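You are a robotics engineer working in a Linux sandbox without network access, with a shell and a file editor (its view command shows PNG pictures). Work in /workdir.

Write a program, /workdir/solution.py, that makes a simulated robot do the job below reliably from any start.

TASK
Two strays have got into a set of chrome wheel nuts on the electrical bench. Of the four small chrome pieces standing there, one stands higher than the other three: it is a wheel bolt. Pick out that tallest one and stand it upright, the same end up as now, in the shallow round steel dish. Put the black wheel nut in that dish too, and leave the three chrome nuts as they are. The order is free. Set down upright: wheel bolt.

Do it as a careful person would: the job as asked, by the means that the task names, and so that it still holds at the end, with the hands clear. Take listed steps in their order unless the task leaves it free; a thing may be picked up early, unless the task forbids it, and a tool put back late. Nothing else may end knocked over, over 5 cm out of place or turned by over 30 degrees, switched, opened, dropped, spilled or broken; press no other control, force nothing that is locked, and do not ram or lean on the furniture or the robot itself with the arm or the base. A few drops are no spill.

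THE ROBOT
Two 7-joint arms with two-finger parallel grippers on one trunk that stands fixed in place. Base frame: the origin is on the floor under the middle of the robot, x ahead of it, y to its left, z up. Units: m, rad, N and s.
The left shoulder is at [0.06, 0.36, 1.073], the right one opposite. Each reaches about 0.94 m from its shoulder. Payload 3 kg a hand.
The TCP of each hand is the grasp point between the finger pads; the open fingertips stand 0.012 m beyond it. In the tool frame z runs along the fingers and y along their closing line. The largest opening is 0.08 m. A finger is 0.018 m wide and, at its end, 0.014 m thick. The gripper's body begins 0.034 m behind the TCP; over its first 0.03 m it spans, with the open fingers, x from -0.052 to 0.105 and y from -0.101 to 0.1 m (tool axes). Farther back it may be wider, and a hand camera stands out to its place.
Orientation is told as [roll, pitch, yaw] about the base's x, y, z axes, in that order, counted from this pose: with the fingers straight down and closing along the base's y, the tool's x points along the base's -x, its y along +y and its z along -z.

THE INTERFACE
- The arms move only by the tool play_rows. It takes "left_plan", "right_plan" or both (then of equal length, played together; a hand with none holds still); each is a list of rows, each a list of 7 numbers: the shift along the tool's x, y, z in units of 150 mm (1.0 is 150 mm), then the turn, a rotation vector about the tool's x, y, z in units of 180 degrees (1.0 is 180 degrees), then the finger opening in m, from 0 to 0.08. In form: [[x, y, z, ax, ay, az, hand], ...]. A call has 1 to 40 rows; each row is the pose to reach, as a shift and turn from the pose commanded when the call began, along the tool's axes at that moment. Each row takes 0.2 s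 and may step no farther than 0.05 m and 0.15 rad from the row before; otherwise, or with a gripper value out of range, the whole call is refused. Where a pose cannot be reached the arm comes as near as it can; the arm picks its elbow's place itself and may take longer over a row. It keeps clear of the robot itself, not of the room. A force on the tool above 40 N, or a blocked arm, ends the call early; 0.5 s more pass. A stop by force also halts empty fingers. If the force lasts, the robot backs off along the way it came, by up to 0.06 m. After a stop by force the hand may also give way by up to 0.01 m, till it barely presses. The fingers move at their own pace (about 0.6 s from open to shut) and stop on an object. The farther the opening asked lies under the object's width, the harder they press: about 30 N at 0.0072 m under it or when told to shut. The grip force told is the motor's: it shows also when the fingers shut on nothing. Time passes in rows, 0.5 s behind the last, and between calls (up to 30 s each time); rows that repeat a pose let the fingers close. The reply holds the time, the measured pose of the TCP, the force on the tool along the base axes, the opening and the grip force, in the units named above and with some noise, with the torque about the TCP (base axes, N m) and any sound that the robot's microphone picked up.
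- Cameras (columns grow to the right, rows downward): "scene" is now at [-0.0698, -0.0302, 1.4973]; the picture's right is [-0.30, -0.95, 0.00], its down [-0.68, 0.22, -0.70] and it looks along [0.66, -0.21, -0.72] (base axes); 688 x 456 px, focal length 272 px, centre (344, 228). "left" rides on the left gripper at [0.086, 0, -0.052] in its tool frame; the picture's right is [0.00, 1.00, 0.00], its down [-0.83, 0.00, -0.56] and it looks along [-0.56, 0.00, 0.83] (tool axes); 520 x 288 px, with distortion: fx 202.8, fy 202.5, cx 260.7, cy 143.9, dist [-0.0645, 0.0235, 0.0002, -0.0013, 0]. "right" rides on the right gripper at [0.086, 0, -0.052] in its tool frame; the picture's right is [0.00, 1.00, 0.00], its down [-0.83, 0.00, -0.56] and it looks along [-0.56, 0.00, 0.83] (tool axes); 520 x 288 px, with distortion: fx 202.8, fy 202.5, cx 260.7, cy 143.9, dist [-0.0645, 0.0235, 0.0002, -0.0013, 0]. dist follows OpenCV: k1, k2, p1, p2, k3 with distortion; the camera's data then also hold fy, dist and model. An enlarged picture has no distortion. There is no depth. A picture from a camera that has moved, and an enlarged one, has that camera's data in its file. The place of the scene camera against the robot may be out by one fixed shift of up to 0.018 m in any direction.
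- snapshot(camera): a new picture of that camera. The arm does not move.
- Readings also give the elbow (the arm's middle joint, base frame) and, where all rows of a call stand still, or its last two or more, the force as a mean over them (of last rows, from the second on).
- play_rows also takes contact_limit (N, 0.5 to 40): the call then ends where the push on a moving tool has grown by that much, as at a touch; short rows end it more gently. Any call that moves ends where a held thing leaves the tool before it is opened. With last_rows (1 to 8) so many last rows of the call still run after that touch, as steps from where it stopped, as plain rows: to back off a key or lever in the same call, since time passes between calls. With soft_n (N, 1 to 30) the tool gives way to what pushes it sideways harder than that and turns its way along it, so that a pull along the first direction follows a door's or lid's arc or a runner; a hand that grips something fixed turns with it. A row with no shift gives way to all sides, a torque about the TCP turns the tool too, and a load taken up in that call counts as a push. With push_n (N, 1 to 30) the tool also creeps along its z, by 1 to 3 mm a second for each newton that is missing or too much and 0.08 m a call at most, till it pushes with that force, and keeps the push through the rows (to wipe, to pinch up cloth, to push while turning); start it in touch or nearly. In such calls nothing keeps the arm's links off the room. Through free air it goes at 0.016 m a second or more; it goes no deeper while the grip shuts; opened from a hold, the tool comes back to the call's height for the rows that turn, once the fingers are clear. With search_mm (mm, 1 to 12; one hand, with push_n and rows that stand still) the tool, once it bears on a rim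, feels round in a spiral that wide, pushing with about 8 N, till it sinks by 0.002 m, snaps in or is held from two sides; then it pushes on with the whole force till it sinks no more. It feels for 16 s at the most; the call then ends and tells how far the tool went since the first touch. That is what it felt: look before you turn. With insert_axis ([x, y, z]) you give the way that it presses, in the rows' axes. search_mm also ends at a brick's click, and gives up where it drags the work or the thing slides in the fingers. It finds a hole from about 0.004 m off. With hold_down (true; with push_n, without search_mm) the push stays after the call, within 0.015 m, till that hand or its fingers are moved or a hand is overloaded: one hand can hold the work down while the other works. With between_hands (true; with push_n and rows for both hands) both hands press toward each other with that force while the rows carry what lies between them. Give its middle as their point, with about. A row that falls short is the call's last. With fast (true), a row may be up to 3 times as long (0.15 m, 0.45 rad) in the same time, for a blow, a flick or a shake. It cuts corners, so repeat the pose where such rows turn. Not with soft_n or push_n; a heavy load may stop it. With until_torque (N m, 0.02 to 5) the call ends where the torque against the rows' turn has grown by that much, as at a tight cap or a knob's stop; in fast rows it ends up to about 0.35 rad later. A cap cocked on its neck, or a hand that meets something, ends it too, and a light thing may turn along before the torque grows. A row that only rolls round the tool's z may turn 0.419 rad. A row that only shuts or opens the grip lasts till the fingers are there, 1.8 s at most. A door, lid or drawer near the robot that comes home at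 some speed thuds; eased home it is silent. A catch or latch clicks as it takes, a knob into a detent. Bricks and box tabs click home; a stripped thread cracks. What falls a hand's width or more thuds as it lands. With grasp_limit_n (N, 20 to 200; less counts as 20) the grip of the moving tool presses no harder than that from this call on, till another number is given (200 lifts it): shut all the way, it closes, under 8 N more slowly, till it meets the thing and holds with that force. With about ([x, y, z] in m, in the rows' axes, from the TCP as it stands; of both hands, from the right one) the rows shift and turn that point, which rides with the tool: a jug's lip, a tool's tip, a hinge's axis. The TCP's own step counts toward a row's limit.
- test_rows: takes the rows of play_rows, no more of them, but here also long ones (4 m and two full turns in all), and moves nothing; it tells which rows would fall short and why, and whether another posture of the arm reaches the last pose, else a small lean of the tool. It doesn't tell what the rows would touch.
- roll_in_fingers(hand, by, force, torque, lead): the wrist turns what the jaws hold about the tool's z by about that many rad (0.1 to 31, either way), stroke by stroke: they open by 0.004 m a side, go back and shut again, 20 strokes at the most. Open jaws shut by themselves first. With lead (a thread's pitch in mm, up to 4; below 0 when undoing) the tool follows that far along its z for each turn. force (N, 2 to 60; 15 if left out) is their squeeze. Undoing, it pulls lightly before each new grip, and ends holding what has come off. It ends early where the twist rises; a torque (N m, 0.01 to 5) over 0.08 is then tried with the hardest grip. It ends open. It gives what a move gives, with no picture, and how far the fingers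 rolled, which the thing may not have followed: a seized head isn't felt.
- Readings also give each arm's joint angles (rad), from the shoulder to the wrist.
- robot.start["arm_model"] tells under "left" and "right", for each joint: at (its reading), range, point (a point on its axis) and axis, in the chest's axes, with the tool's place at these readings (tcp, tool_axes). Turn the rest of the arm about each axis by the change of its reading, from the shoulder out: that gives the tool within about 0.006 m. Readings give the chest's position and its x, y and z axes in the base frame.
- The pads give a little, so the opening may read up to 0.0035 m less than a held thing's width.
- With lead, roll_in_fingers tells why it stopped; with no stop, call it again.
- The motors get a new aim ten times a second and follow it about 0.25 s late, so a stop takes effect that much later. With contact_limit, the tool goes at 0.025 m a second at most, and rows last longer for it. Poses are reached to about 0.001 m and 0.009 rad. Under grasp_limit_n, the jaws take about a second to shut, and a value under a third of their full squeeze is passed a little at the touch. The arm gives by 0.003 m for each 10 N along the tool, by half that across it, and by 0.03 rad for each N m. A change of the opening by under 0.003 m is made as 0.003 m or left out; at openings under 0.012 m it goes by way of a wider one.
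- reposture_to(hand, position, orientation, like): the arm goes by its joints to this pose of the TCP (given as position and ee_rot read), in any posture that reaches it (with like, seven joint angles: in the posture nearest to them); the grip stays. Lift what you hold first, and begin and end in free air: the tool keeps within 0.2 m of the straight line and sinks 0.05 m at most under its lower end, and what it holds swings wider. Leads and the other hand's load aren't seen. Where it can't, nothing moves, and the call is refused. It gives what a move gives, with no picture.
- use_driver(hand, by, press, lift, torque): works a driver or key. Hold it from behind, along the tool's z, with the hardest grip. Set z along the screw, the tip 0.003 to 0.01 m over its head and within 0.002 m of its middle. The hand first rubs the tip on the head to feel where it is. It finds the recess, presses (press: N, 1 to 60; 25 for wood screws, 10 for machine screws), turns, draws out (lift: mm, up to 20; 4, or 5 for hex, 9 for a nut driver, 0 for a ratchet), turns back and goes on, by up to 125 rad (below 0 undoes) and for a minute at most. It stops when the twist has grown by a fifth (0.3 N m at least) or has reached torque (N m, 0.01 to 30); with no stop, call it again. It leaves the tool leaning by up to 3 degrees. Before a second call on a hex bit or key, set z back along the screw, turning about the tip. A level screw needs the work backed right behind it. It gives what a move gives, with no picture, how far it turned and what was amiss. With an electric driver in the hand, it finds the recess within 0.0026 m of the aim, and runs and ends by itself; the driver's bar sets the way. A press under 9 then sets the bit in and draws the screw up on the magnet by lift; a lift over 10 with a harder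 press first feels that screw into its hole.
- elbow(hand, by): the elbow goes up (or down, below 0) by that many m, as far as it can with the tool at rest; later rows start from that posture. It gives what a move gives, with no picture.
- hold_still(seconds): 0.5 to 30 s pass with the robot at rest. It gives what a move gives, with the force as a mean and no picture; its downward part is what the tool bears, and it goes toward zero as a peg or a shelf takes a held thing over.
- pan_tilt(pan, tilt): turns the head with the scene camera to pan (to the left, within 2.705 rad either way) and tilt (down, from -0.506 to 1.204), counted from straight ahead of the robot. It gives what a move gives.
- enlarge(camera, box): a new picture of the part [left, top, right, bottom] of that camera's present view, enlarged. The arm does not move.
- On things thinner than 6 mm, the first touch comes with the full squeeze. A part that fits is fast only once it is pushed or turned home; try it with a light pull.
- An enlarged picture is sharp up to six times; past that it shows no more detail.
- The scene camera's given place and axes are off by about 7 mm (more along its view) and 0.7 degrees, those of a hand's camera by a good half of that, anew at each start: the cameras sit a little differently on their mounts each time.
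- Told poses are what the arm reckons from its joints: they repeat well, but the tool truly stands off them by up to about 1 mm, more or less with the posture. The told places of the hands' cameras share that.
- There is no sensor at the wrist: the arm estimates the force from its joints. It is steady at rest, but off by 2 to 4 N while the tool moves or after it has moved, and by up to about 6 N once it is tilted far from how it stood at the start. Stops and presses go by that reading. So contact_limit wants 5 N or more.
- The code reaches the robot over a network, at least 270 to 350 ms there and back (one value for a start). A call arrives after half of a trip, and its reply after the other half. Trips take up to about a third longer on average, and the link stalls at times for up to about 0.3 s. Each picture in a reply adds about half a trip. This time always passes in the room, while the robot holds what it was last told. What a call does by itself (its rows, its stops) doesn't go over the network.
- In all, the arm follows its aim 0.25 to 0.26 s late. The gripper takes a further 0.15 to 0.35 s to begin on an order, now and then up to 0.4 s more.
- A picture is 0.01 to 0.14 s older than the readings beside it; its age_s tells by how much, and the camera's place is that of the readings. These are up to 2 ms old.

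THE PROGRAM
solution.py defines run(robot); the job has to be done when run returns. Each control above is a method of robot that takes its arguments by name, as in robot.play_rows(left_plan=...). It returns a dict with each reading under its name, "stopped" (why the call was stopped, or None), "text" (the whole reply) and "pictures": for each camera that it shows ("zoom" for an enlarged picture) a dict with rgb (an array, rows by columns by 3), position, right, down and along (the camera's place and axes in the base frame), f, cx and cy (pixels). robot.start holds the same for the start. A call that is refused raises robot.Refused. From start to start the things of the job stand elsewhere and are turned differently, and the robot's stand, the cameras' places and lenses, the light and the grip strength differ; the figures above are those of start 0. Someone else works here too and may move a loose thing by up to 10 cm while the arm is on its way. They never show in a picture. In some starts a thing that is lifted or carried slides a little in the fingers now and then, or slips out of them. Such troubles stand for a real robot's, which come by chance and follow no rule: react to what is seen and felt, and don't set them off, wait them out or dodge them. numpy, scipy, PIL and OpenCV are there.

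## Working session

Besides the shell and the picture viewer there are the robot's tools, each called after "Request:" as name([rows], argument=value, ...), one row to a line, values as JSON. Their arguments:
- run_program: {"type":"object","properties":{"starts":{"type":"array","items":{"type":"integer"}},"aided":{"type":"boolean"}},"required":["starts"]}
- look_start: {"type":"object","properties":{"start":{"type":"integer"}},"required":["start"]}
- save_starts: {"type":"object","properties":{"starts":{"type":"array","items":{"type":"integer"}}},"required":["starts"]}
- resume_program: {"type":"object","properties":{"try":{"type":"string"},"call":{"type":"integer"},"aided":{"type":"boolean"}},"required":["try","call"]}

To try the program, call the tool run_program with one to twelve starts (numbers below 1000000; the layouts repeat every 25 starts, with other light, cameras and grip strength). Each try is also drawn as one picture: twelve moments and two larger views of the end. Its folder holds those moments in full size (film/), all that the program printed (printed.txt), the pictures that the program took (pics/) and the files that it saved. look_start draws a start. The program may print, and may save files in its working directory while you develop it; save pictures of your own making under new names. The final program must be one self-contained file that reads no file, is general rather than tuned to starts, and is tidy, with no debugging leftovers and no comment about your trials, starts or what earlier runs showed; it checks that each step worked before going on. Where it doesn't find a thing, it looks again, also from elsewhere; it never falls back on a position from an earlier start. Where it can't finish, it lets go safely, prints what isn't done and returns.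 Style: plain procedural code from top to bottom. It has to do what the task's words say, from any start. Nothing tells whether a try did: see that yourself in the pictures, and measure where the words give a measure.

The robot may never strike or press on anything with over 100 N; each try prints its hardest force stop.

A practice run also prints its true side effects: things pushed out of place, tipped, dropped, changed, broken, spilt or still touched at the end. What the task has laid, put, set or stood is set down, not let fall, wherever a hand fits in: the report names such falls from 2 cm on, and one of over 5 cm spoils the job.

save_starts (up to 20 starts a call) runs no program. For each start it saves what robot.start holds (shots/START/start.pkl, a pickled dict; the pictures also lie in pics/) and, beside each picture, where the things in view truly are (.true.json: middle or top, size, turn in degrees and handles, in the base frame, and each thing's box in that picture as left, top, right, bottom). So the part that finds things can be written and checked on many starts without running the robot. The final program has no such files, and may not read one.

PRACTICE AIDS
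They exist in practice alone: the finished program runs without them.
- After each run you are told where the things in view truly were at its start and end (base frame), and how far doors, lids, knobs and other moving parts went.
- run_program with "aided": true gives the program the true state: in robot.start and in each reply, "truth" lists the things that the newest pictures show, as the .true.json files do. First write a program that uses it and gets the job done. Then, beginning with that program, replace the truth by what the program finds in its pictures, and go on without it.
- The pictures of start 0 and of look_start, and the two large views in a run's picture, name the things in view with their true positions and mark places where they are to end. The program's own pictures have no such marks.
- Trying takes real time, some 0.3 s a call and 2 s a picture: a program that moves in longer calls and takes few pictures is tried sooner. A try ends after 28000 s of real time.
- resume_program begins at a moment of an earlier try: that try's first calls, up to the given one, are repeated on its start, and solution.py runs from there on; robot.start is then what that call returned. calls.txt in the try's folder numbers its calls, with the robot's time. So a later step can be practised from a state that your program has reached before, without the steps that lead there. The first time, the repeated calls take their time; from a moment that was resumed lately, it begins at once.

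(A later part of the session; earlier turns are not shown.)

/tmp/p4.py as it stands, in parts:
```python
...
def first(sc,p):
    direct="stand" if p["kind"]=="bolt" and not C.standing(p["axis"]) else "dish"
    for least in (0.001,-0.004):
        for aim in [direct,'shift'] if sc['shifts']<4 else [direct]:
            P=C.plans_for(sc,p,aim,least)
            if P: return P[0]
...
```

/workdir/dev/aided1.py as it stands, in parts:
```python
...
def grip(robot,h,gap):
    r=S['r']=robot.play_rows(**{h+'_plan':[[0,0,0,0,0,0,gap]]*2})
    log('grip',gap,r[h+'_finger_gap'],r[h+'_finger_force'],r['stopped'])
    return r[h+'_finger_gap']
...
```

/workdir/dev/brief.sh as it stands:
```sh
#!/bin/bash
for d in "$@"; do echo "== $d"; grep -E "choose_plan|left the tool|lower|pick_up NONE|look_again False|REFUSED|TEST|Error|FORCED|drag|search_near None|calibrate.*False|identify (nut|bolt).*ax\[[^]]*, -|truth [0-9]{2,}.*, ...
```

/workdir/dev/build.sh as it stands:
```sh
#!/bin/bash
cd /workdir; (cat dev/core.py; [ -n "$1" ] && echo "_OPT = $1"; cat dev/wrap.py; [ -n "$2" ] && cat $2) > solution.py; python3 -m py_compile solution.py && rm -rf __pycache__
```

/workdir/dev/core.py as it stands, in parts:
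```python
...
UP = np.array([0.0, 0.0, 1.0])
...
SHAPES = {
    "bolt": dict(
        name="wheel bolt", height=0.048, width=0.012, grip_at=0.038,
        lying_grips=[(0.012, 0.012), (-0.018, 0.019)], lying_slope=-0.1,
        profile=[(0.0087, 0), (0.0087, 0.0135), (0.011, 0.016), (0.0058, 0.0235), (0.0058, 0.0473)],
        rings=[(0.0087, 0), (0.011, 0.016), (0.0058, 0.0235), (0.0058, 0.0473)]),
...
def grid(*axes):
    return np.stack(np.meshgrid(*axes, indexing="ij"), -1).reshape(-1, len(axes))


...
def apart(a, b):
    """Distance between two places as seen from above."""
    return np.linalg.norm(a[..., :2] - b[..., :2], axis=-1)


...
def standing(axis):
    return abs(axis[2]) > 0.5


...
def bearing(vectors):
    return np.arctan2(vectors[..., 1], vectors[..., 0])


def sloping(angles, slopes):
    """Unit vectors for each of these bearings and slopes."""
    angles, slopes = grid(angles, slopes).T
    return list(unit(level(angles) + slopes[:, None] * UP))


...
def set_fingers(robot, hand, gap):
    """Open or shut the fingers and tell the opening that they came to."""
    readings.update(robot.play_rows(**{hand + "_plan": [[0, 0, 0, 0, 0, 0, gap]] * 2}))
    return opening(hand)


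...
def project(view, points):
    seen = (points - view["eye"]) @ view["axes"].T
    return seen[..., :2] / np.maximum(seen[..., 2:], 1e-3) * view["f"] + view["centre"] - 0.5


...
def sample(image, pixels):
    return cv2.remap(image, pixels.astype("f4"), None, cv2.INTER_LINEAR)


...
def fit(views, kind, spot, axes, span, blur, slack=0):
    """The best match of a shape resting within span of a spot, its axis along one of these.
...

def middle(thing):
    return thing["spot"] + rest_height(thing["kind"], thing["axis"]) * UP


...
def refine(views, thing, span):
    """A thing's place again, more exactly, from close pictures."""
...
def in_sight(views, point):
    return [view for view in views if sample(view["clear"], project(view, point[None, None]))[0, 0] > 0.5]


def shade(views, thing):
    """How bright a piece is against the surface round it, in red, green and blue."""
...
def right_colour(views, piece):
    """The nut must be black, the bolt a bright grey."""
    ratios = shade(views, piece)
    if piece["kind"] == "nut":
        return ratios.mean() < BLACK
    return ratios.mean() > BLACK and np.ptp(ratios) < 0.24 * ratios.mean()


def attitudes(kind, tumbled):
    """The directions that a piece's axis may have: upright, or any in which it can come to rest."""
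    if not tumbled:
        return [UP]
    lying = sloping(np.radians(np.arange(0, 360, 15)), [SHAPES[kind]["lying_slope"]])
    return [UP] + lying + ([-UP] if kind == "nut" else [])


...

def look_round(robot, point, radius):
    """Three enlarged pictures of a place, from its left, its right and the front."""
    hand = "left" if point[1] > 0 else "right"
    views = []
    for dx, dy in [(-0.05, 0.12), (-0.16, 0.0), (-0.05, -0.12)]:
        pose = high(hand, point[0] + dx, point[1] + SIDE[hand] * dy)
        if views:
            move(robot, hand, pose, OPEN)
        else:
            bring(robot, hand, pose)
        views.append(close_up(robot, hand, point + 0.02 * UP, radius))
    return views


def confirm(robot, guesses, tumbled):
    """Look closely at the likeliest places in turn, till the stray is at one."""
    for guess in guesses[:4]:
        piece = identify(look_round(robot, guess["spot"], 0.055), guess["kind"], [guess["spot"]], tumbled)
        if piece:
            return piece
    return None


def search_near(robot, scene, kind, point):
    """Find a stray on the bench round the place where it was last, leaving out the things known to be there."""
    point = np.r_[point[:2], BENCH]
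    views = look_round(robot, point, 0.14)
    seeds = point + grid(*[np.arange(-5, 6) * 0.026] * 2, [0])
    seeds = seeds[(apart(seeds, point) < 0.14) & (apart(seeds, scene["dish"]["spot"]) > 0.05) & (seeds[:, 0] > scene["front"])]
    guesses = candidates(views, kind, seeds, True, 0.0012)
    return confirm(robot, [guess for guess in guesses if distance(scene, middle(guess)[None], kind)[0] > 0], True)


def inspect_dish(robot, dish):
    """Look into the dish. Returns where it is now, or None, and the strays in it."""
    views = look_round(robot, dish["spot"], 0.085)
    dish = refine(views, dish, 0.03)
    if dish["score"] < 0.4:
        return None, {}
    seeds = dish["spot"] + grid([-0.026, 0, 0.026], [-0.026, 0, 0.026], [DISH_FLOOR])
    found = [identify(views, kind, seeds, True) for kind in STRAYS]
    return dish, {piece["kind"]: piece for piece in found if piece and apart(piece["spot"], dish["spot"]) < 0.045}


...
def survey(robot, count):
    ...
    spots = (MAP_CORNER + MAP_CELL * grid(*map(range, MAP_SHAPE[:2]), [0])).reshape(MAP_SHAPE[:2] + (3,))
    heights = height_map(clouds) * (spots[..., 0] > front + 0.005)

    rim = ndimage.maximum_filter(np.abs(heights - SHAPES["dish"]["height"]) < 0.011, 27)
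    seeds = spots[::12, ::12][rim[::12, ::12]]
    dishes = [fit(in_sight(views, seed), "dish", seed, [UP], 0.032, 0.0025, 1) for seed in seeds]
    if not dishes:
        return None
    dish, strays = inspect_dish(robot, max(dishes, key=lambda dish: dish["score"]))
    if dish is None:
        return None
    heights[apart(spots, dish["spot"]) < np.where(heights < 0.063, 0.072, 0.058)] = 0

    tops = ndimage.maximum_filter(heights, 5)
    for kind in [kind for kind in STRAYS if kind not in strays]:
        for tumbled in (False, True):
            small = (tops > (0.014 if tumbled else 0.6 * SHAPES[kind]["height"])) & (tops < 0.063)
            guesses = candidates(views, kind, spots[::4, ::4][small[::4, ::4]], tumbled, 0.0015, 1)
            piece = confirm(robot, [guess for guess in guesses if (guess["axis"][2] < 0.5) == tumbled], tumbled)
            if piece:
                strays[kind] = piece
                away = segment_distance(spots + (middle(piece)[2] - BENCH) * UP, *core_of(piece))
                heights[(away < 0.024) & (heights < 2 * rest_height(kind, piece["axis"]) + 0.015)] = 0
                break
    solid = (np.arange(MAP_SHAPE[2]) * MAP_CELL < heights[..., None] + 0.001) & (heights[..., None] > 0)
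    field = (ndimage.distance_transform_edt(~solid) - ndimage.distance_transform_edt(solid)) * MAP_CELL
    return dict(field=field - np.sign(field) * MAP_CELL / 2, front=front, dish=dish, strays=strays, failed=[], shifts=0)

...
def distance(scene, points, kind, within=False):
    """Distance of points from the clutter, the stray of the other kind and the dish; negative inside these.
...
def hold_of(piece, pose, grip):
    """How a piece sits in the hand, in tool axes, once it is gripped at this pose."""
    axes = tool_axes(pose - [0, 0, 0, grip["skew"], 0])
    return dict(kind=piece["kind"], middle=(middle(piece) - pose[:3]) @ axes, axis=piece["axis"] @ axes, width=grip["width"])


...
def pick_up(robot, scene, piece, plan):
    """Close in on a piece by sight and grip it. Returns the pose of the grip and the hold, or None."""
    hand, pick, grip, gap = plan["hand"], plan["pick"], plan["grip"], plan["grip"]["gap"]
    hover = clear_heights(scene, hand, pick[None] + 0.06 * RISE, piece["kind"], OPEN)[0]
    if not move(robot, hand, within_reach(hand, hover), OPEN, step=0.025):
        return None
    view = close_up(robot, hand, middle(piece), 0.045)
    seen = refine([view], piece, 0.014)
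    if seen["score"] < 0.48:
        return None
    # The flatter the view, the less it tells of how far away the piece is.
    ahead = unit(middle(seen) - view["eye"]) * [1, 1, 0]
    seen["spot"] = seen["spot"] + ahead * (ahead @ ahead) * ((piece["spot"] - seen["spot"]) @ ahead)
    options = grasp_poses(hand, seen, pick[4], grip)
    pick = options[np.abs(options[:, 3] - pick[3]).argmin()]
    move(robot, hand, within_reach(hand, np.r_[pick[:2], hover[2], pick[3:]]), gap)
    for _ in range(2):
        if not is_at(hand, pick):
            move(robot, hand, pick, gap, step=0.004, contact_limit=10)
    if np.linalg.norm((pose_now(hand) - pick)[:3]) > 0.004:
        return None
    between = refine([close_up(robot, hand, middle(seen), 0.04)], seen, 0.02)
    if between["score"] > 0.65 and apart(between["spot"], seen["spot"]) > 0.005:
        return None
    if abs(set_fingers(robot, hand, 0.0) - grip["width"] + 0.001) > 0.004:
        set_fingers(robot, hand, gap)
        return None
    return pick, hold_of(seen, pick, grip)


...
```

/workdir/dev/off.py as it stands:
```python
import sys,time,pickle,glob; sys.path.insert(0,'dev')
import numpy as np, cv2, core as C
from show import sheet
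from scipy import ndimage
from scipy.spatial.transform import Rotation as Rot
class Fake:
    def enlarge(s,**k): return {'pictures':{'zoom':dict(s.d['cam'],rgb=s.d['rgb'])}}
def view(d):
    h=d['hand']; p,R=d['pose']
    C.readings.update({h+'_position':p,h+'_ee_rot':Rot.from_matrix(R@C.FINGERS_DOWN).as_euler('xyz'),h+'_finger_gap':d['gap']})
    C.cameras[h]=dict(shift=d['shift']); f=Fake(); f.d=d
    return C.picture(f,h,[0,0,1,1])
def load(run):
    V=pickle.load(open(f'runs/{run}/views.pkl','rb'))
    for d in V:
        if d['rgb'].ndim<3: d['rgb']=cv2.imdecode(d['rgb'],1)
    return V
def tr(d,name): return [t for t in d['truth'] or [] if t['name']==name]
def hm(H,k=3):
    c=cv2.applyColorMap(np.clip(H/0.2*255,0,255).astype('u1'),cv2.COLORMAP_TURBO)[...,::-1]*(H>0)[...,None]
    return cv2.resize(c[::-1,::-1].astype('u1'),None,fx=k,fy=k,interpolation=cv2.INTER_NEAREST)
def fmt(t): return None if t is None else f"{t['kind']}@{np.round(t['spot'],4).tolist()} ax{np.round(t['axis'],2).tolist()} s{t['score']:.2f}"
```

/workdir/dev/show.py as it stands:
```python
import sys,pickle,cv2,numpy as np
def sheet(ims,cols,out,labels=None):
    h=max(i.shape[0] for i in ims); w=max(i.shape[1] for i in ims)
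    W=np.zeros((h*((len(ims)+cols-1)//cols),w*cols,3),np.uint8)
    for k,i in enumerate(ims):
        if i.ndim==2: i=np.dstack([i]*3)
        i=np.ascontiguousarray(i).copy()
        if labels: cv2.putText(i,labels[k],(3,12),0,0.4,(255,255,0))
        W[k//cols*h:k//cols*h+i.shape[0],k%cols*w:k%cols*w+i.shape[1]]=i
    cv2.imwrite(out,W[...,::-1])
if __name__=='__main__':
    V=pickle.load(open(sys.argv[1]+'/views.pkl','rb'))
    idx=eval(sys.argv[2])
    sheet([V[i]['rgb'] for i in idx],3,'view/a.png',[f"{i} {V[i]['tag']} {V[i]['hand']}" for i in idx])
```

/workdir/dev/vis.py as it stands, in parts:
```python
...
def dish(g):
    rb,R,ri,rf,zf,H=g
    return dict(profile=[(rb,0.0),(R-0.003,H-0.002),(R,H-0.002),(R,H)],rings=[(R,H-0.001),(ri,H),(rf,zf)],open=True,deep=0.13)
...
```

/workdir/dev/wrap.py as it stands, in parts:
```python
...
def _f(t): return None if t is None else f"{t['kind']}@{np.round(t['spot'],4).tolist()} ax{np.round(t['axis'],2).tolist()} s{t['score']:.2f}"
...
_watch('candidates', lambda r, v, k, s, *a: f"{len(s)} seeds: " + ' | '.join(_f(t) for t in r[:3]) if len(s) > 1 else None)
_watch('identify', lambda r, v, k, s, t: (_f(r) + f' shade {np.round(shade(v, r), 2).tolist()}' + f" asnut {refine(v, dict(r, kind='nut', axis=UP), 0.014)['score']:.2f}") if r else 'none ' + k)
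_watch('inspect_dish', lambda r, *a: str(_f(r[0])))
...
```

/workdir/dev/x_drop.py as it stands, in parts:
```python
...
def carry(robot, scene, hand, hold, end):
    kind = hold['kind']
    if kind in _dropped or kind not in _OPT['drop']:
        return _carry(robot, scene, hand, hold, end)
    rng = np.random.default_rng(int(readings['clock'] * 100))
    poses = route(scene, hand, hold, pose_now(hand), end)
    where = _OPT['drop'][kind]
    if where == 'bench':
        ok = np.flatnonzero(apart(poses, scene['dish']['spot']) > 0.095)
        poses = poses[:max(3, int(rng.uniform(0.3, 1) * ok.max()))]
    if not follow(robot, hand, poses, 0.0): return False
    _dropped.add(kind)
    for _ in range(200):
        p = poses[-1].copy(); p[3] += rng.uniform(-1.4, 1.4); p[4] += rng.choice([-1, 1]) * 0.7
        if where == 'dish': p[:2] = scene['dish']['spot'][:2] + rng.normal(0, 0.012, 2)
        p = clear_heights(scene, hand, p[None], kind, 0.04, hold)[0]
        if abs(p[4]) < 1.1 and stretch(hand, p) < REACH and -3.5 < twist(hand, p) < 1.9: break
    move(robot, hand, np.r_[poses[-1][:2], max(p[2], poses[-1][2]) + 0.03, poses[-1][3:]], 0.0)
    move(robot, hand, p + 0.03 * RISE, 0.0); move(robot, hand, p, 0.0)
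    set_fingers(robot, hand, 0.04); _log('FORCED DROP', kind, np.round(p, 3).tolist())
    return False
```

```bash
cd /workdir && python - <<'E'
s=open('dev/core.py').read()
def rep(a,b,n=1):
    global s
    assert s.count(a)==n,(a,s.count(a)); s=s.replace(a,b)
a=s.index('def attitudes('); b=s.index('def look_round(')
s=s[:a]+'''def attitudes(kind):
    """The directions that a piece's axis may have: upright, and those in which it can come to rest after a fall."""
    lying = sloping(np.radians(np.arange(0, 360, 15)), [SHAPES[kind]["lying_slope"]])
    return [UP], lying + ([-UP] if kind == "nut" else [])


def least_score(piece):
    """The score that shows a piece to be there. A lying bolt has faint edges, but nothing else looks like it."""
    return 0.38 if piece["kind"] == "bolt" and not standing(piece["axis"]) else 0.52


def candidates(views, kind, seeds, axes, blur, slack=0):
    """Likely places of a stray near the seeds, best first."""
    found = []
    for seed in seeds:
        piece = fit(in_sight(views, seed + 0.02 * UP), kind, seed, axes, 0.014, blur, slack)
        if piece["score"] > 0.23 and right_colour(views, piece):
            found.append(piece)
    found.sort(key=score, reverse=True)
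    return [piece for rank, piece in enumerate(found)
            if all(apart(piece["spot"], better["spot"]) > 0.015 for better in found[:rank])]


def identify(views, kind, seeds):
    """The stray of this kind near the seeds, from close pictures; None if it is not there.

    A standing chrome piece is the bolt only if the bolt's tall outline fits it better than a nut's low one.
    A lying piece may have one end propped up on something.
    """
    found = []
    for piece in [piece for axes in attitudes(kind) for piece in candidates(views, kind, seeds, axes, 0.0012)[:3]]:
        piece, rival = refine(views, piece, 0.004), 0.0
        if not standing(piece["axis"]):
            slopes = sloping([bearing(piece["axis"])], [-0.5, -0.3, 0.1, 0.3, 0.5])
            propped = max((refine(views, dict(piece, axis=axis), 0.006) for axis in slopes), key=score)
            piece = propped if propped["score"] > piece["score"] + 0.02 else piece
        elif kind == "bolt":
            rival = refine(views, dict(piece, kind="nut"), 0.006)["score"]
        if piece["score"] > max(least_score(piece), rival):
            found.append(piece)
    return max(found, key=score, default=None)


'''+s[b:]
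rep('''def middle(thing):''','''def score(thing):
    return thing["score"]


def middle(thing):''')
rep('def confirm(robot, guesses, tumbled):','def confirm(robot, guesses):')
rep('''[guess["spot"]], tumbled)''','''[guess["spot"]])''')
rep('''    guesses = candidates(views, kind, seeds, True, 0.0012)
    return confirm(robot, [guess for guess in guesses if distance(scene, middle(guess)[None], kind)[0] > 0], True)
''','''    guesses = [guess for axes in attitudes(kind) for guess in candidates(views, kind, seeds, axes, 0.0012)
               if distance(scene, middle(guess)[None], kind)[0] > 0]
    return confirm(robot, sorted(guesses, key=score, reverse=True))
''')
rep('identify(views, kind, seeds, True) for','identify(views, kind, seeds) for')
rep('''max(dishes, key=lambda dish: dish["score"])''','''max(dishes, key=score)''')
rep('''        for tumbled in (False, True):
            small = (tops > (0.014 if tumbled else 0.6 * SHAPES[kind]["height"])) & (tops < 0.063)
            guesses = candidates(views, kind, spots[::4, ::4][small[::4, ::4]], tumbled, 0.0015, 1)
            piece = confirm(robot, [guess for guess in guesses if (guess["axis"][2] < 0.5) == tumbled], tumbled)
''','''        for axes, lowest in zip(attitudes(kind), [0.6 * SHAPES[kind]["height"], 0.014]):
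            small = (tops > lowest) & (tops < 0.063)
            piece = confirm(robot, candidates(views, kind, spots[::4, ::4][small[::4, ::4]], axes, 0.0015, 1))
''')
rep('''    if seen["score"] < 0.48:''','''    if seen["score"] < least_score(seen) - 0.04:''')
rep('''    if abs(set_fingers(robot, hand, 0.0) - grip["width"] + 0.001) > 0.004:
        set_fingers(robot, hand, gap)
        return None
    return pick, hold_of(seen, pick, grip)
''','''    width = set_fingers(robot, hand, 0.0)
    if not -0.005 < width - grip["width"] < 0.003 + 0.012 * abs(grip["skew"]):
        set_fingers(robot, hand, gap)
        return None
    return pick, dict(hold_of(seen, pick, grip), width=max(width, grip["width"]))
''')
open('dev/core.py','w').write(s)
w=open('dev/wrap.py').read()
w=w.replace("lambda r, v, k, s, t: (_f(r)","lambda r, v, k, s: (_f(r)")
open('dev/wrap.py','w').write(w)
E
grep -n tumbled dev/core.py; for d in runs/013_* runs/011_*; do grep -E "route|choose_plan" $d/log.txt | sed -E 's/^ *[0-9.]+ choose_plan (\w+) (\w+).*/\1/; s/^ *[0-9.]+ route [0-9]+ rows z//; s/\[.*//' | tr '\n' ' '; echo; done | cut -c1-330
```

```text
nut  35 57 60 103 104 69  bolt  49 70 73 82 118 114  bolt  49 79 115 116 82  
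nut nut  35 56 58 60 62 63 65 102 102  nut  50 70  bolt  49 70 71 73 75 77 99 115 106  bolt  48 70 72 75 118 113 106  
nut  35 56 59 61 70 105 101 69  bolt  52 93 104 80 73 74 76 77 79 105 116  
nut  36 57 58 60 62 63 86 102 87  bolt  48 69 73 76 114 115  
nut nut  35 57 60 62 95 102  bolt  49 71 109 116 110  
nut  35 57 61 104 100  bolt  48 69 70 71 73 74 75 77 78 80 116 116  
nut  36 56 58 59 61 62 63 65 71 102 103  bolt  49 70 73 98 115 142  bolt  49 71 74 113 127  
nut nut  35 56 59 61 99 105 71  bolt  48 70 73 83 114 115  
nut  35 56 58 61 84 105 81  bolt  48 70 73 107 118  
nut  36 57 59 61 84 105 86 69  bolt  49 70 72 75 77 114 115  
nut  35 57 96 102 71  bolt  48 70 73 83 114 110  
nut  35 57 60 98 105 69  bolt  48 69 70 71 72 74 75 76 78 89 115 116  
nut  35 56 57 59 60 61 63 64 75 87 103 78  bolt  48 70 73 78 114 115  bolt  48 70 73 78 114 115  bolt  48 70 73 102 115  
nut  35 57 73 104 95  bolt  49 70 72 74 76 78 114 115  
nut  35 56 58 60 62 70 101 102 69  nut  35 57 60 93 104 72  bolt  49 71 110 117 94  
nut nut  36 57 59 61 65 101 102 69  bolt  49 70 73 98 114 95  
```

```bash
cd /workdir && dev/build.sh "{'set':{'MAX_STEPS':14,'MAX_SURVEYS':1},'drop':{'bolt':'dish'}}" dev/x_drop.py
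```

```text
(no output)
```

Request:
run_program(starts=[76,77,79,80,85,84], aided=true)

```text
start 76: the program ran to its end; ended at 260 s after 147 calls; force stops 0; side effects: wheel bolt tipped; wheel bolt was dropped, not set down; wheel bolt was let fall 10 cm into its place; picture: runs/021_start76/film.png
truly, at the start (base frame, m): wheel bolt middle [0.729, 0.293, 0.884], turned -117.0 degrees; top dish top [0.753, -0.17, 0.874], turned -148.0 degrees; black wheel nut middle [0.72, -0.328, 0.875], turned 143.0 degrees; chrome wheel nut middle [0.713, 0.25, 0.875], turned 0.0 degrees; chrome wheel nut middle [0.713, 0.15, 0.875], turned 0.0 degrees; steel parts dish middle [0.753, -0.17, 0.885], turned -148.0 degrees; chrome wheel nut middle [0.713, -0.05, 0.875], turned 0.0 degrees
truly, at the end (base frame, m): wheel bolt middle [0.766, -0.165, 0.882], turned -92.0 degrees; top dish top [0.753, -0.17, 0.874], turned -148.0 degrees; black wheel nut middle [0.764, -0.182, 0.889], turned 152.0 degrees; rusty long bolt middle [0.79, 0.585, 0.87], turned -90.0 degrees; rusty long bolt middle [0.847, 0.585, 0.87], turned -84.0 degrees; chrome wheel nut middle [0.713, 0.25, 0.875], turned 0.0 degrees; red charger clip middle [0.885, -0.62, 0.871], turned -90.0 degrees
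truly, parts that move: blast guard turns from 0 (shut) to 100 (open) degrees: -0 at the start, -0 to -0 on the way, -0 at the end; grinder stop key slides from 0 (shut) to 4 (open) mm: -0 at the start, -0 to -0 on the way, -0 at the end; grinder wheels turns from 0 (shut) to 360 (open) degrees: 0 at the start, 0 to 0 on the way, 0 at the end; grinder start key slides from 0 (shut) to 4 (open) mm: -0 at the start, -0 to -0 on the way, -0 at the end; fluid tester probe slides from 0 (shut) to 70 (open) mm: 0 at the start, 0 to 0 on the way, 0 at the end; bulbs drawer slides from 0 (shut) to 374 (open) mm: 0 at the start, 0 to 0 on the way, 0 at the end; hand tools drawer slides from 0 (shut) to 374 (open) mm: 0 at the start, 0 to 0 on the way, 0 at the end; spark plugs drawer slides from 0 (shut) to 374 (open) mm: 0 at the start, 0 to 0 on the way, 0 at the end
Not done: the wheel bolt was not seen set down in the dish as asked.

start 77: the program ran to its end; ended at 291 s after 165 calls; force stops 0; side effects: wheel bolt tipped; wheel bolt was dropped, not set down; wheel bolt was let fall 6 cm into its place; picture: runs/021_start77/film.png
truly, at the start (base frame, m): wheel bolt middle [0.77, 0.198, 0.884], turned 113.0 degrees; top dish top [0.77, 0.015, 0.874], turned 92.0 degrees; black wheel nut middle [0.736, -0.1, 0.875], turned 0.0 degrees; chrome wheel nut middle [0.677, 0.3, 0.875], turned 0.0 degrees; chrome wheel nut middle [0.677, 0.2, 0.875], turned 0.0 degrees; brake fluid sample jar middle [0.86, -0.27, 0.915], turned -90.0 degrees; sample cup middle [0.84, -0.15, 0.89], turned 0.0 degrees; chrome wheel nut middle [0.677, 0.0, 0.875], turned 0.0 degrees; sooty spark plug middle [0.84, 0.255, 0.907], turned 0.0 degrees; sooty spark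 plug middle [0.84, 0.2, 0.907], turned 0.0 degrees; fluid tester probe middle [1.03, -0.15, 1.042], slid to 0.0 (shut 0.0, open 0.07); steel parts dish middle [0.77, 0.015, 0.885], turned 92.0 degrees; new spark plug middle [0.84, 0.145, 0.907], turned 0.0 degrees
truly, at the end (base frame, m): wheel bolt middle [0.757, 0.035, 0.882], turned -170.0 degrees; top dish top [0.77, 0.015, 0.874], turned 92.0 degrees; black wheel nut middle [0.784, 0.022, 0.889], turned -1.0 degrees; rusty long bolt middle [0.74, 0.635, 0.87], turned -90.0 degrees; chrome wheel nut middle [0.677, 0.3, 0.875], turned 0.0 degrees; rusty long bolt middle [0.797, 0.635, 0.87], turned -84.0 degrees; red charger clip middle [0.835, -0.57, 0.871], turned -90.0 degrees; motorcycle battery middle [0.84, -0.7, 0.919], turned -90.0 degrees; degreaser dab can middle [0.89, 0.41, 0.897], turned -90.0 degrees; grinder stop key middle [0.933, 0.605, 0.905], slid to -0.0 (shut 0.0, open 0.004); chrome wheel nut middle [0.677, 0.2, 0.875], turned 0.0 degrees
truly, parts that move: fluid tester probe slides from 0 (shut) to 70 (open) mm: 0 at the start, 0 to 0 on the way, 0 at the end; blast guard turns from 0 (shut) to 100 (open) degrees: -0 at the start, -0 to -0 on the way, -0 at the end; plug blast key slides from 0 (shut) to 4 (open) mm: -0 at the start, -0 to -0 on the way, -0 at the end; grinder stop key slides from 0 (shut) to 4 (open) mm: -0 at the start, -0 to -0 on the way, -0 at the end; grinder wheels turns from 0 (shut) to 360 (open) degrees: 0 at the start, 0 to 0 on the way, 0 at the end; plug spark key slides from 0 (shut) to 4 (open) mm: -0 at the start, -0 to -0 on the way, -0 at the end; fluid test key slides from 0 (shut) to 4 (open) mm: -0 at the start, -0 to -0 on the way, -0 at the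 end; bulbs drawer slides from 0 (shut) to 374 (open) mm: 0 at the start, 0 to 0 on the way, 0 at the end
Not done: the wheel bolt was not seen set down in the dish as asked.

start 79: the program ran to its end; ended at 402 s after 210 calls; force stops 0; side effects: wheel bolt tipped; wheel bolt was dropped, not set down; wheel bolt was let fall 7 cm into its place; picture: runs/021_start79/film.png
truly, at the start (base frame, m): wheel bolt middle [0.76, 0.273, 0.884], turned -48.0 degrees; top dish top [0.821, -0.027, 0.874], turned 17.0 degrees; black wheel nut middle [0.763, 0.122, 0.875], turned -175.0 degrees; chrome wheel nut middle [0.7, 0.3, 0.875], turned 0.0 degrees; chrome wheel nut middle [0.7, 0.2, 0.875], turned 0.0 degrees; sooty spark plug middle [0.89, 0.255, 0.907], turned 0.0 degrees; sooty spark plug middle [0.89, 0.2, 0.907], turned 0.0 degrees; new spark plug middle [0.89, 0.145, 0.907], turned 0.0 degrees; spark plug stand middle [0.89, 0.2, 0.871], turned -90.0 degrees; chrome wheel nut middle [0.7, 0.0, 0.875], turned 0.0 degrees; degreaser dab can middle [0.94, 0.41, 0.897], turned -90.0 degrees
truly, at the end (base frame, m): wheel bolt middle [0.853, -0.019, 0.882], turned 27.0 degrees; top dish top [0.821, -0.027, 0.874], turned 17.0 degrees; black wheel nut middle [0.794, -0.03, 0.889], turned 153.0 degrees; rusty long bolt middle [0.79, 0.635, 0.87], turned -90.0 degrees; chrome wheel nut middle [0.7, 0.3, 0.875], turned 0.0 degrees; rusty long bolt middle [0.847, 0.635, 0.87], turned -84.0 degrees; red charger clip middle [0.885, -0.57, 0.871], turned -90.0 degrees; motorcycle battery middle [0.89, -0.7, 0.919], turned -90.0 degrees
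truly, parts that move: blast guard turns from 0 (shut) to 100 (open) degrees: -0 at the start, -0 to -0 on the way, -0 at the end; grinder stop key slides from 0 (shut) to 4 (open) mm: -0 at the start, -0 to -0 on the way, -0 at the end; grinder wheels turns from 0 (shut) to 360 (open) degrees: 0 at the start, 0 to 0 on the way, 0 at the end; grinder start key slides from 0 (shut) to 4 (open) mm: -0 at the start, -0 to -0 on the way, -0 at the end; plug spark key slides from 0 (shut) to 4 (open) mm: -0 at the start, -0 to -0 on the way, -0 at the end; fluid tester probe slides from 0 (shut) to 70 (open) mm: 0 at the start, 0 to 0 on the way, 0 at the end; fluid test key slides from 0 (shut) to 4 (open) mm: -0 at the start, -0 to -0 on the way, -0 at the end; bulbs drawer slides from 0 (shut) to 374 (open) mm: 0 at the start, 0 to 0 on the way, 0 at the end
Not done: the wheel bolt was not seen set down in the dish as asked.

start 80: the program ran to its end; ended at 211 s after 132 calls; force stops 0; side effects: black wheel nut was let fall 4 cm into its place; picture: runs/021_start80/film.png
truly, at the start (base frame, m): wheel bolt middle [0.644, -0.071, 0.884], turned 150.0 degrees; top dish top [0.763, -0.037, 0.874], turned -4.0 degrees; black wheel nut middle [0.612, -0.297, 0.875], turned 144.0 degrees; chrome wheel nut middle [0.67, 0.17, 0.875], turned 0.0 degrees; chrome wheel nut middle [0.67, 0.27, 0.875], turned 0.0 degrees; sooty spark plug middle [0.79, 0.2, 0.907], turned 0.0 degrees; new spark plug middle [0.79, 0.145, 0.907], turned 0.0 degrees; sooty spark plug middle [0.79, 0.255, 0.907], turned 0.0 degrees; spark plug stand middle [0.79, 0.2, 0.871], turned -90.0 degrees; chrome wheel nut middle [0.67, -0.03, 0.875], turned 0.0 degrees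; steel parts dish middle [0.763, -0.037, 0.885], turned -4.0 degrees; brake fluid sample jar middle [0.81, -0.27, 0.915], turned -90.0 degrees; sample cup middle [0.79, -0.15, 0.89], turned 0.0 degrees; degreaser dab can middle [0.84, 0.41, 0.897], turned -90.0 degrees; blast guard middle [0.959, 0.28, 0.997], turned to -0.0 degrees (shut 0.0, open 100.0)
truly, at the end (base frame, m): wheel bolt middle [0.644, -0.071, 0.884], turned 150.0 degrees; top dish top [0.763, -0.037, 0.874], turned -4.0 degrees; black wheel nut middle [0.618, -0.273, 0.87], turned 150.0 degrees; rusty long bolt middle [0.69, 0.635, 0.87], turned -90.0 degrees; red charger clip middle [0.785, -0.57, 0.871], turned -90.0 degrees; rusty long bolt middle [0.747, 0.635, 0.87], turned -84.0 degrees; motorcycle battery middle [0.79, -0.7, 0.919], turned -90.0 degrees; degreaser dab can middle [0.84, 0.41, 0.897], turned -90.0 degrees; chrome wheel nut middle [0.67, 0.27, 0.875], turned 0.0 degrees; grinder stop key middle [0.883, 0.605, 0.905], slid to -0.0 (shut 0.0, open 0.004); grinder start key middle [0.883, 0.655, 0.905], slid to -0.0 (shut 0.0, open 0.004); grinder wheels middle [0.97, 0.63, 1.01], turned to 0.0 degrees (shut 0.0, open 360.0); brake fluid sample jar middle [0.81, -0.27, 0.915], turned -90.0 degrees; sooty spark plug middle [0.79, 0.255, 0.907], turned 0.0 degrees
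truly, parts that move: blast guard turns from 0 (shut) to 100 (open) degrees: -0 at the start, -0 to -0 on the way, -0 at the end; grinder wheels turns from 0 (shut) to 360 (open) degrees: 0 at the start, 0 to 0 on the way, 0 at the end; grinder stop key slides from 0 (shut) to 4 (open) mm: -0 at the start, -0 to -0 on the way, -0 at the end; grinder start key slides from 0 (shut) to 4 (open) mm: -0 at the start, -0 to -0 on the way, -0 at the end; plug spark key slides from 0 (shut) to 4 (open) mm: -0 at the start, -0 to -0 on the way, -0 at the end; fluid tester probe slides from 0 (shut) to 70 (open) mm: 0 at the start, 0 to 0 on the way, 0 at the end; bulbs drawer slides from 0 (shut) to 374 (open) mm: 0 at the start, 0 to 0 on the way, 0 at the end; hand tools drawer slides from 0 (shut) to 374 (open) mm: 0 at the start, 0 to 0 on the way, 0 at the end
Not done: the black wheel nut was not seen set down in the dish as asked.
Not done: the wheel bolt was not seen set down in the dish as asked.

start 85: the program ran to its end; ended at 325 s after 174 calls; force stops 0; side effects: wheel bolt tipped; wheel bolt was let fall 4 cm into its place; picture: runs/021_start85/film.png
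truly, at the start (base frame, m): wheel bolt middle [0.652, 0.108, 0.884], turned 140.0 degrees; top dish top [0.799, -0.059, 0.874], turned 172.0 degrees; black wheel nut middle [0.613, -0.086, 0.875], turned -157.0 degrees; chrome wheel nut middle [0.67, 0.176, 0.875], turned 0.0 degrees; chrome wheel nut middle [0.67, 0.276, 0.875], turned 0.0 degrees; sample cup middle [0.79, -0.2, 0.89], turned 0.0 degrees; brake fluid sample jar middle [0.81, -0.32, 0.915], turned -90.0 degrees; sooty spark plug middle [0.79, 0.15, 0.907], turned 0.0 degrees; chrome wheel nut middle [0.67, -0.024, 0.875], turned 0.0 degrees; sooty spark plug middle [0.79, 0.205, 0.907], turned 0.0 degrees; new spark plug middle [0.79, 0.095, 0.907], turned 0.0 degrees; spark plug stand middle [0.79, 0.15, 0.871], turned -90.0 degrees; steel parts dish middle [0.799, -0.059, 0.885], turned 172.0 degrees; fluid tester probe middle [0.98, -0.2, 1.042], slid to 0.0 (shut 0.0, open 0.07); degreaser dab can middle [0.84, 0.36, 0.897], turned -90.0 degrees
truly, at the end (base frame, m): wheel bolt middle [0.805, -0.052, 0.882], turned 71.0 degrees; top dish top [0.799, -0.059, 0.874], turned 172.0 degrees; black wheel nut middle [0.79, -0.07, 0.889], turned 152.0 degrees; rusty long bolt middle [0.69, 0.585, 0.87], turned -90.0 degrees; rusty long bolt middle [0.747, 0.585, 0.87], turned -84.0 degrees; red charger clip middle [0.785, -0.62, 0.871], turned -90.0 degrees; grinder stop key middle [0.883, 0.555, 0.905], slid to -0.0 (shut 0.0, open 0.004); chrome wheel nut middle [0.67, 0.276, 0.875], turned 0.0 degrees; brake fluid sample jar middle [0.81, -0.32, 0.915], turned -90.0 degrees; motorcycle battery middle [0.79, -0.75, 0.919], turned -90.0 degrees; grinder start key middle [0.883, 0.605,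 0.905], slid to -0.0 (shut 0.0, open 0.004); degreaser dab can middle [0.84, 0.36, 0.897], turned -90.0 degrees; grinder wheels middle [0.97, 0.58, 1.01], turned to 0.0 degrees (shut 0.0, open 360.0)
truly, parts that move: fluid tester probe slides from 0 (shut) to 70 (open) mm: 0 at the start, 0 to 0 on the way, 0 at the end; blast guard turns from 0 (shut) to 100 (open) degrees: -0 at the start, -0 to -0 on the way, -0 at the end; grinder wheels turns from 0 (shut) to 360 (open) degrees: 0 at the start, 0 to 0 on the way, 0 at the end; grinder stop key slides from 0 (shut) to 4 (open) mm: -0 at the start, -0 to -0 on the way, -0 at the end; grinder start key slides from 0 (shut) to 4 (open) mm: -0 at the start, -0 to -0 on the way, -0 at the end; plug spark key slides from 0 (shut) to 4 (open) mm: -0 at the start, -0 to -0 on the way, -0 at the end; fluid test key slides from 0 (shut) to 4 (open) mm: -0 at the start, -0 to -0 on the way, -0 at the end; bulbs drawer slides from 0 (shut) to 374 (open) mm: 0 at the start, 0 to 0 on the way, 0 at the end
Not done: the wheel bolt was not seen set down in the dish as asked.

start 84: the program ran to its end; ended at 260 s after 147 calls; force stops 0; side effects: wheel bolt tipped; wheel bolt was dropped, not set down; wheel bolt was let fall 6 cm into its place; picture: runs/021_start84/film.png
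truly, at the start (base frame, m): wheel bolt middle [0.68, 0.211, 0.884], turned 90.0 degrees; top dish top [0.822, -0.019, 0.874], turned 174.0 degrees; black wheel nut middle [0.692, -0.224, 0.875], turned 156.0 degrees; brake fluid sample jar middle [0.86, -0.32, 0.915], turned -90.0 degrees; chrome wheel nut middle [0.653, 0.25, 0.875], turned 0.0 degrees; sample cup middle [0.84, -0.2, 0.89], turned 0.0 degrees; chrome wheel nut middle [0.653, 0.15, 0.875], turned 0.0 degrees; chrome wheel nut middle [0.653, -0.05, 0.875], turned 0.0 degrees; sooty spark plug middle [0.84, 0.205, 0.907], turned 0.0 degrees; sooty spark plug middle [0.84, 0.15, 0.907], turned 0.0 degrees; fluid tester probe middle [1.03, -0.2, 1.042], slid to 0.0 (shut 0.0, open 0.07); steel parts dish middle [0.822, -0.019, 0.885], turned 174.0 degrees; degreaser dab can middle [0.89, 0.36, 0.897], turned -90.0 degrees; new spark plug middle [0.84, 0.095, 0.907], turned 0.0 degrees
truly, at the end (base frame, m): wheel bolt middle [0.801, -0.021, 0.882], turned 49.0 degrees; top dish top [0.822, -0.019, 0.874], turned 174.0 degrees; black wheel nut middle [0.834, -0.016, 0.889], turned 166.0 degrees; rusty long bolt middle [0.74, 0.585, 0.87], turned -90.0 degrees; rusty long bolt middle [0.797, 0.585, 0.87], turned -84.0 degrees; red charger clip middle [0.835, -0.62, 0.871], turned -90.0 degrees; chrome wheel nut middle [0.653, 0.25, 0.875], turned 0.0 degrees; motorcycle battery middle [0.84, -0.75, 0.919], turned -90.0 degrees; brake fluid sample jar middle [0.86, -0.32, 0.915], turned -90.0 degrees; grinder stop key middle [0.933, 0.555, 0.905], slid to -0.0 (shut 0.0, open 0.004); degreaser dab can middle [0.89, 0.36, 0.897], turned -90.0 degrees; grinder start key middle [0.933, 0.605,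 0.905], slid to -0.0 (shut 0.0, open 0.004)
truly, parts that move: fluid tester probe slides from 0 (shut) to 70 (open) mm: 0 at the start, 0 to 0 on the way, 0 at the end; blast guard turns from 0 (shut) to 100 (open) degrees: -0 at the start, -0 to -0 on the way, -0 at the end; grinder stop key slides from 0 (shut) to 4 (open) mm: -0 at the start, -0 to -0 on the way, -0 at the end; grinder wheels turns from 0 (shut) to 360 (open) degrees: 0 at the start, 0 to 0 on the way, 0 at the end; plug blast key slides from 0 (shut) to 4 (open) mm: -0 at the start, -0 to -0 on the way, -0 at the end; grinder start key slides from 0 (shut) to 4 (open) mm: -0 at the start, -0 to -0 on the way, -0 at the end; plug spark key slides from 0 (shut) to 4 (open) mm: -0 at the start, -0 to -0 on the way, -0 at the end; fluid test key slides from 0 (shut) to 4 (open) mm: -0 at the start, -0 to -0 on the way, -0 at the end
Not done: the wheel bolt was not seen set down in the dish as asked.
```

```bash
cd /workdir && W=1800 dev/brief.sh runs/021_*
```

```text
== runs/021_start76
nut dish right L 0.0 0.0 room 44.0 10.0 v34|lower True dz 0.0|bolt dish left L -0.436 -0.436 room 23.5 12.5 v40|DROP bolt|truth 43 wheel bolt ([0.766, -0.165, 0.882], 96)|search_near None v48|look_again False v48|

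== runs/021_start77
nut dish right L -0.349 -0.349 room 23.1 11.4 v34|lower True dz -0.2|bolt dish left L -0.262 -0.262 room 20.1 12.0 v40|DROP bolt|truth 43 wheel bolt ([0.757, 0.035, 0.882], 96)|search_near None v54|look_again False v54|

== runs/021_start79
nut dish left L -0.262 -0.262 room 32.8 7.5 v34|pick_up NONE v35|nut dish left L -0.349 -0.349 room 4.9 5.9 v41|pick_up NONE v42|nut dish left L -0.262 -0.262 room 3.1 7.5 v51|lower True dz 0.0|bolt dish left L -0.524 -0.524 room 23.8 13.6 v57|DROP bolt|truth 60 wheel bolt ([0.853, -0.019, 0.882], 96)|search_near None v68|look_again False v68|

== runs/021_start80
nut dish right L -0.349 -0.349 room 48.2 11.5 v34|row 5 (right hand) SLIP|nut dish right L -0.349 -0.349 room 48.2 11.5 v42|row 9 (right hand) SLIP|truth 45 black wheel nut ([0.618, -0.273, 0.87], 90)|search_near None v47|look_again False v47|

== runs/021_start84
nut dish right L -0.349 -0.349 room 37.3 11.5 v34|lower True dz 0.4|bolt dish left L -0.349 -0.349 room 22.5 12.5 v40|DROP bolt|truth 43 wheel bolt ([0.801, -0.021, 0.882], 96)|search_near None v48|look_again False v48|

== runs/021_start85
nut dish right L -0.349 -0.349 room 45.6 11.5 v34|lower True dz 0.0|bolt dish left L -0.349 -0.349 room 27.7 12.7 v40|row 4 (left hand) SLIP|bolt dish left L -0.349 -0.349 room 27.6 12.7 v48|DROP bolt|truth 51 wheel bolt ([0.805, -0.052, 0.882], 96)|search_near None v56|look_again False v56|
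```

```bash
cd /workdir && for k in 76 80 85; do tail -9 runs/021_start$k/log.txt | cut -c1-280; echo; done; python - <<'E'
import sys; sys.path.insert(0,'dev')
from off import *
ims=[];lab=[]
for r,idx in [(76,[43,44,45]),(79,[60,61,62]),(85,[51,52,53]),(80,[45,46,47])]:
    V=load(f'021_start{r}')
    ims+=[V[i]['rgb'] for i in idx]; lab+=[f'{r} {i}' for i in idx]
sheet(ims,3,'view/a.png',lab)
E
```

```text
 217.8 set_fingers 0.020 -> 0.0199 [0.0s v42]
 217.8 transfer False [0.3s v42]
 226.1    truth 43 wheel bolt ([0.766, -0.165, 0.882], 96)
 231.1 candidates 61 seeds: bolt@[0.7143, 0.2455, 0.86] ax[0.0, 0.0, 1.0] s0.36 | bolt@[0.7135, 0.1493, 0.86] ax[0.0, 0.0, 1.0] s0.31 | bolt@[0.6897, 0.4331, 0.86] ax[0.0, 0.0, 1.0] s0.25 [0.6s v45]
 231.1 candidates 61 seeds:  [15.5s v45]
 256.3 identify none bolt [0.5s v48]
 256.3 search_near None [16.7s v48]
 256.3 look_again False [16.7s v48]
 260.3 END

 181.2 follow FAIL right miss [-0.1289, -0.1945, -0.0099, 0.1346, 0.0071] gap 0.0 F [-0.3, 0.1, -0.1] {} J  [0.0s v44]
 182.8 set_fingers 0.029 -> 0.029 [0.0s v44]
 182.8 transfer False [0.1s v44]
 189.6    truth 45 black wheel nut ([0.618, -0.273, 0.87], 90)
 194.1 candidates 70 seeds:  [0.5s v47]
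 194.1 candidates 70 seeds:  [12.6s v47]
 194.1 search_near None [13.2s v47]
 194.1 look_again False [13.2s v47]
 211.2 END

 280.0 transfer False [0.2s v50]
 287.3    truth 51 wheel bolt ([0.805, -0.052, 0.882], 96)
 287.3    truth 51 black wheel nut ([0.79, -0.07, 0.889], 0)
 292.2 candidates 70 seeds: bolt@[0.6695, 0.1769, 0.86] ax[0.0, 0.0, 1.0] s0.37 | bolt@[0.6695, -0.0227, 0.86] ax[0.0, 0.0, 1.0] s0.37 | bolt@[0.5901, 0.0455, 0.86] ax[0.0, 0.0, 1.0] s0.23 [0.7s v53]
 292.2 candidates 70 seeds: bolt@[0.7973, 0.1207, 0.86] ax[-1.0, 0.0, -0.1] s0.24 [18.1s v53]
 319.6 identify none bolt [0.6s v56]
 319.6 search_near None [19.5s v56]
 319.6 look_again False [19.5s v56]
 325.1 END
```

View /workdir/view/a.png

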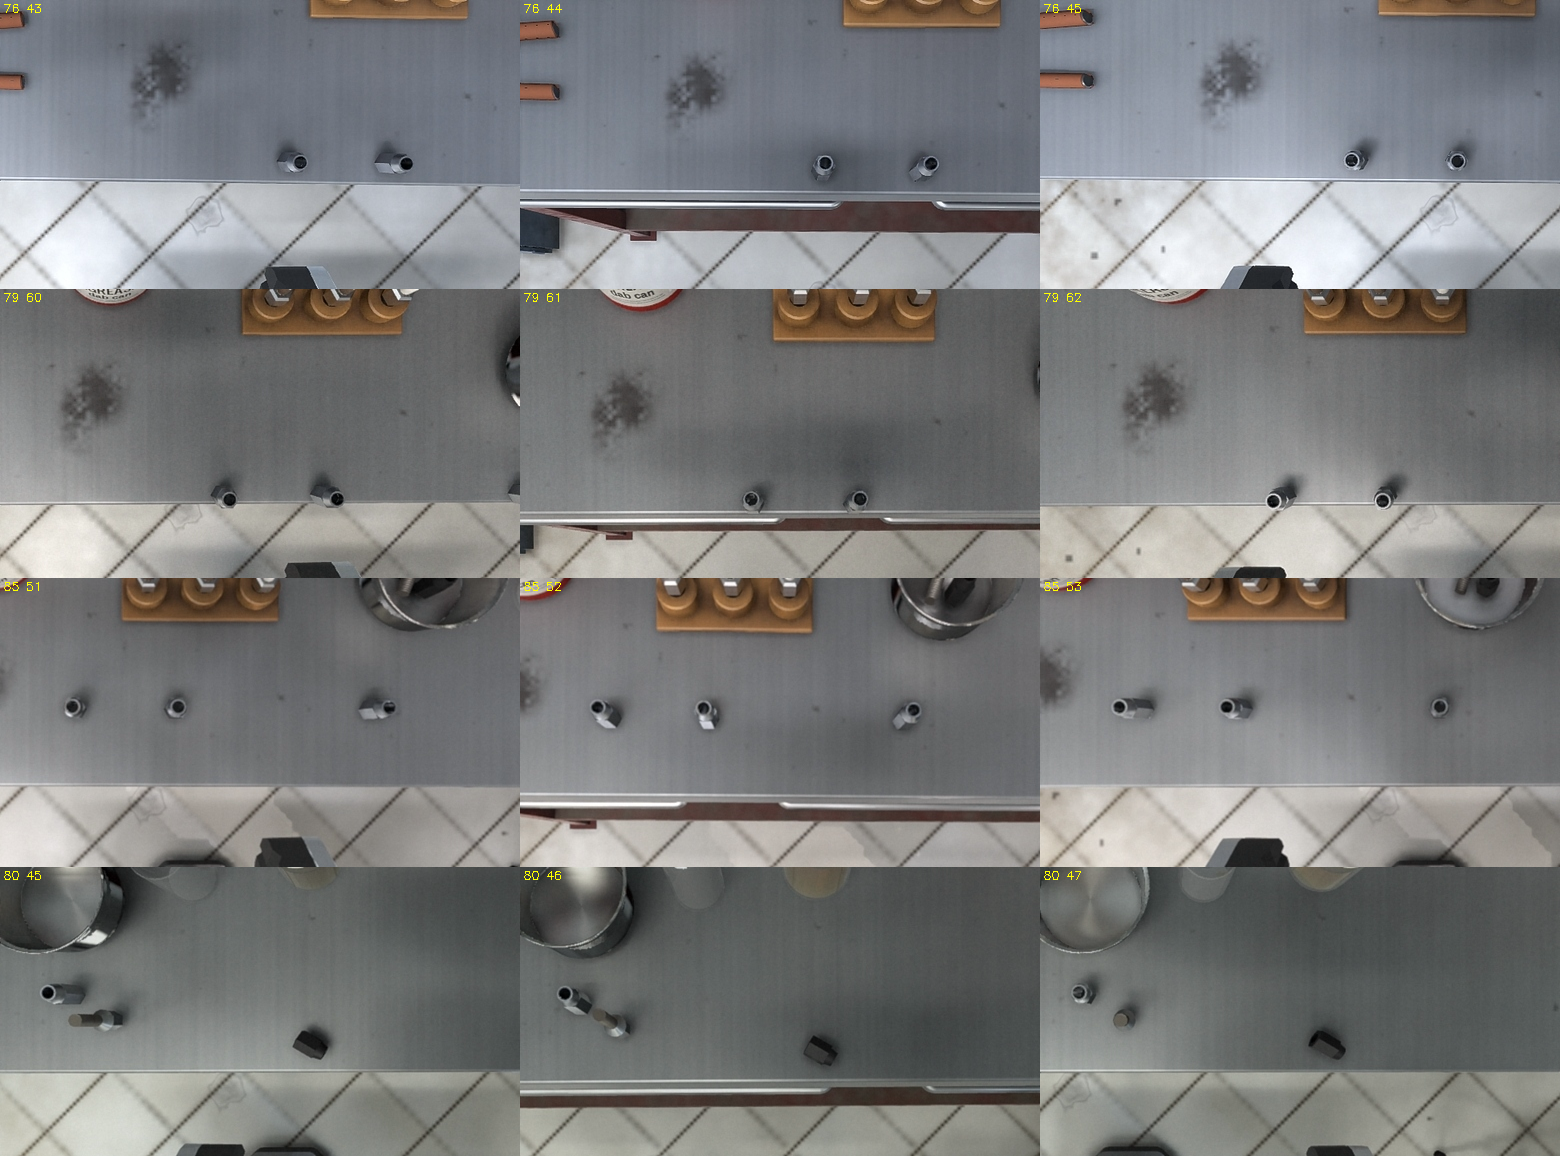

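```bash
cd /workdir && sed -i "s/    set_fingers(robot, hand, 0.04); _log/    set_fingers(robot, hand, 0.04); move(robot, hand, p + 0.03 * RISE, 0.04); set_fingers(robot, hand, 0.0); _log/" dev/x_drop.py && cat > /tmp/q2.py <<'E'
import sys; sys.path.insert(0,'/workdir/dev')
from off import *
V=load('021_start80'); W=[view(V[i]) for i in (45,46,47)]
sp=np.array([0.618,-0.273,0.86])
p=C.fit(W,'nut',sp,C.attitudes('nut')[1],0.014,0.0012); print(fmt(p),C.shade(W,p),C.right_colour(W,p))
for w in W:
    ins=C.middle(p)+C.grid(*[np.linspace(-0.007,0.007,5)]*3); print(np.percentile(C.sample(w['grey'],C.project(w,ins[None])),[10,50,90,100]), np.median(w['grey'][:150]))
E
python /tmp/q2.py; grep -h "identify nut" runs/0{13,14,2}*/log.txt | sed -E 's/.* ax(\[[^]]*\]) s([0-9.]+) shade (\[[^]]*\]).*/[\1,\3]/' | python3 -c "
import sys,numpy as np
A=np.array([eval(l) for l in sys.stdin]); m=A[:,1].mean(1); up=A[:,0,2]>0.5; print(np.round(np.percentile(m[up],[0,50,90,100]),2), np.round(np.sort(m[~up]),2))"; grep -h "identify nut" runs/021_start80/log.txt
```

```text
nut@[0.6194, -0.2716, 0.86] ax[-0.5, -0.87, 0.0] s0.85 [0.46805556 0.44418301 0.4474833 ] False
[21.00885468 23.64453125 57.76171875 97.1640625 ] 100.333336
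[15.20351562 51.1875     56.21875    57.94628906] 84.333336
[16.60039062 53.4375     56.6828125  69.23958588] 85.333336
[0.19 0.24 0.27 0.28] [0.27 0.29 0.29 0.3  0.31 0.31 0.31 0.31 0.33 0.33 0.33 0.33 0.34 0.34
 0.35 0.35 0.38 0.39 0.39]
 102.2 identify nut@[0.6128, -0.2956, 0.86] ax[0.0, 0.0, 1.0] s0.92 shade [0.26, 0.26, 0.26] asnut 0.92 [0.3s v31]
 162.4 identify nut@[0.6128, -0.2932, 0.86] ax[0.0, 0.0, 1.0] s0.92 shade [0.26, 0.26, 0.26] asnut 0.92 [0.2s v42]
```

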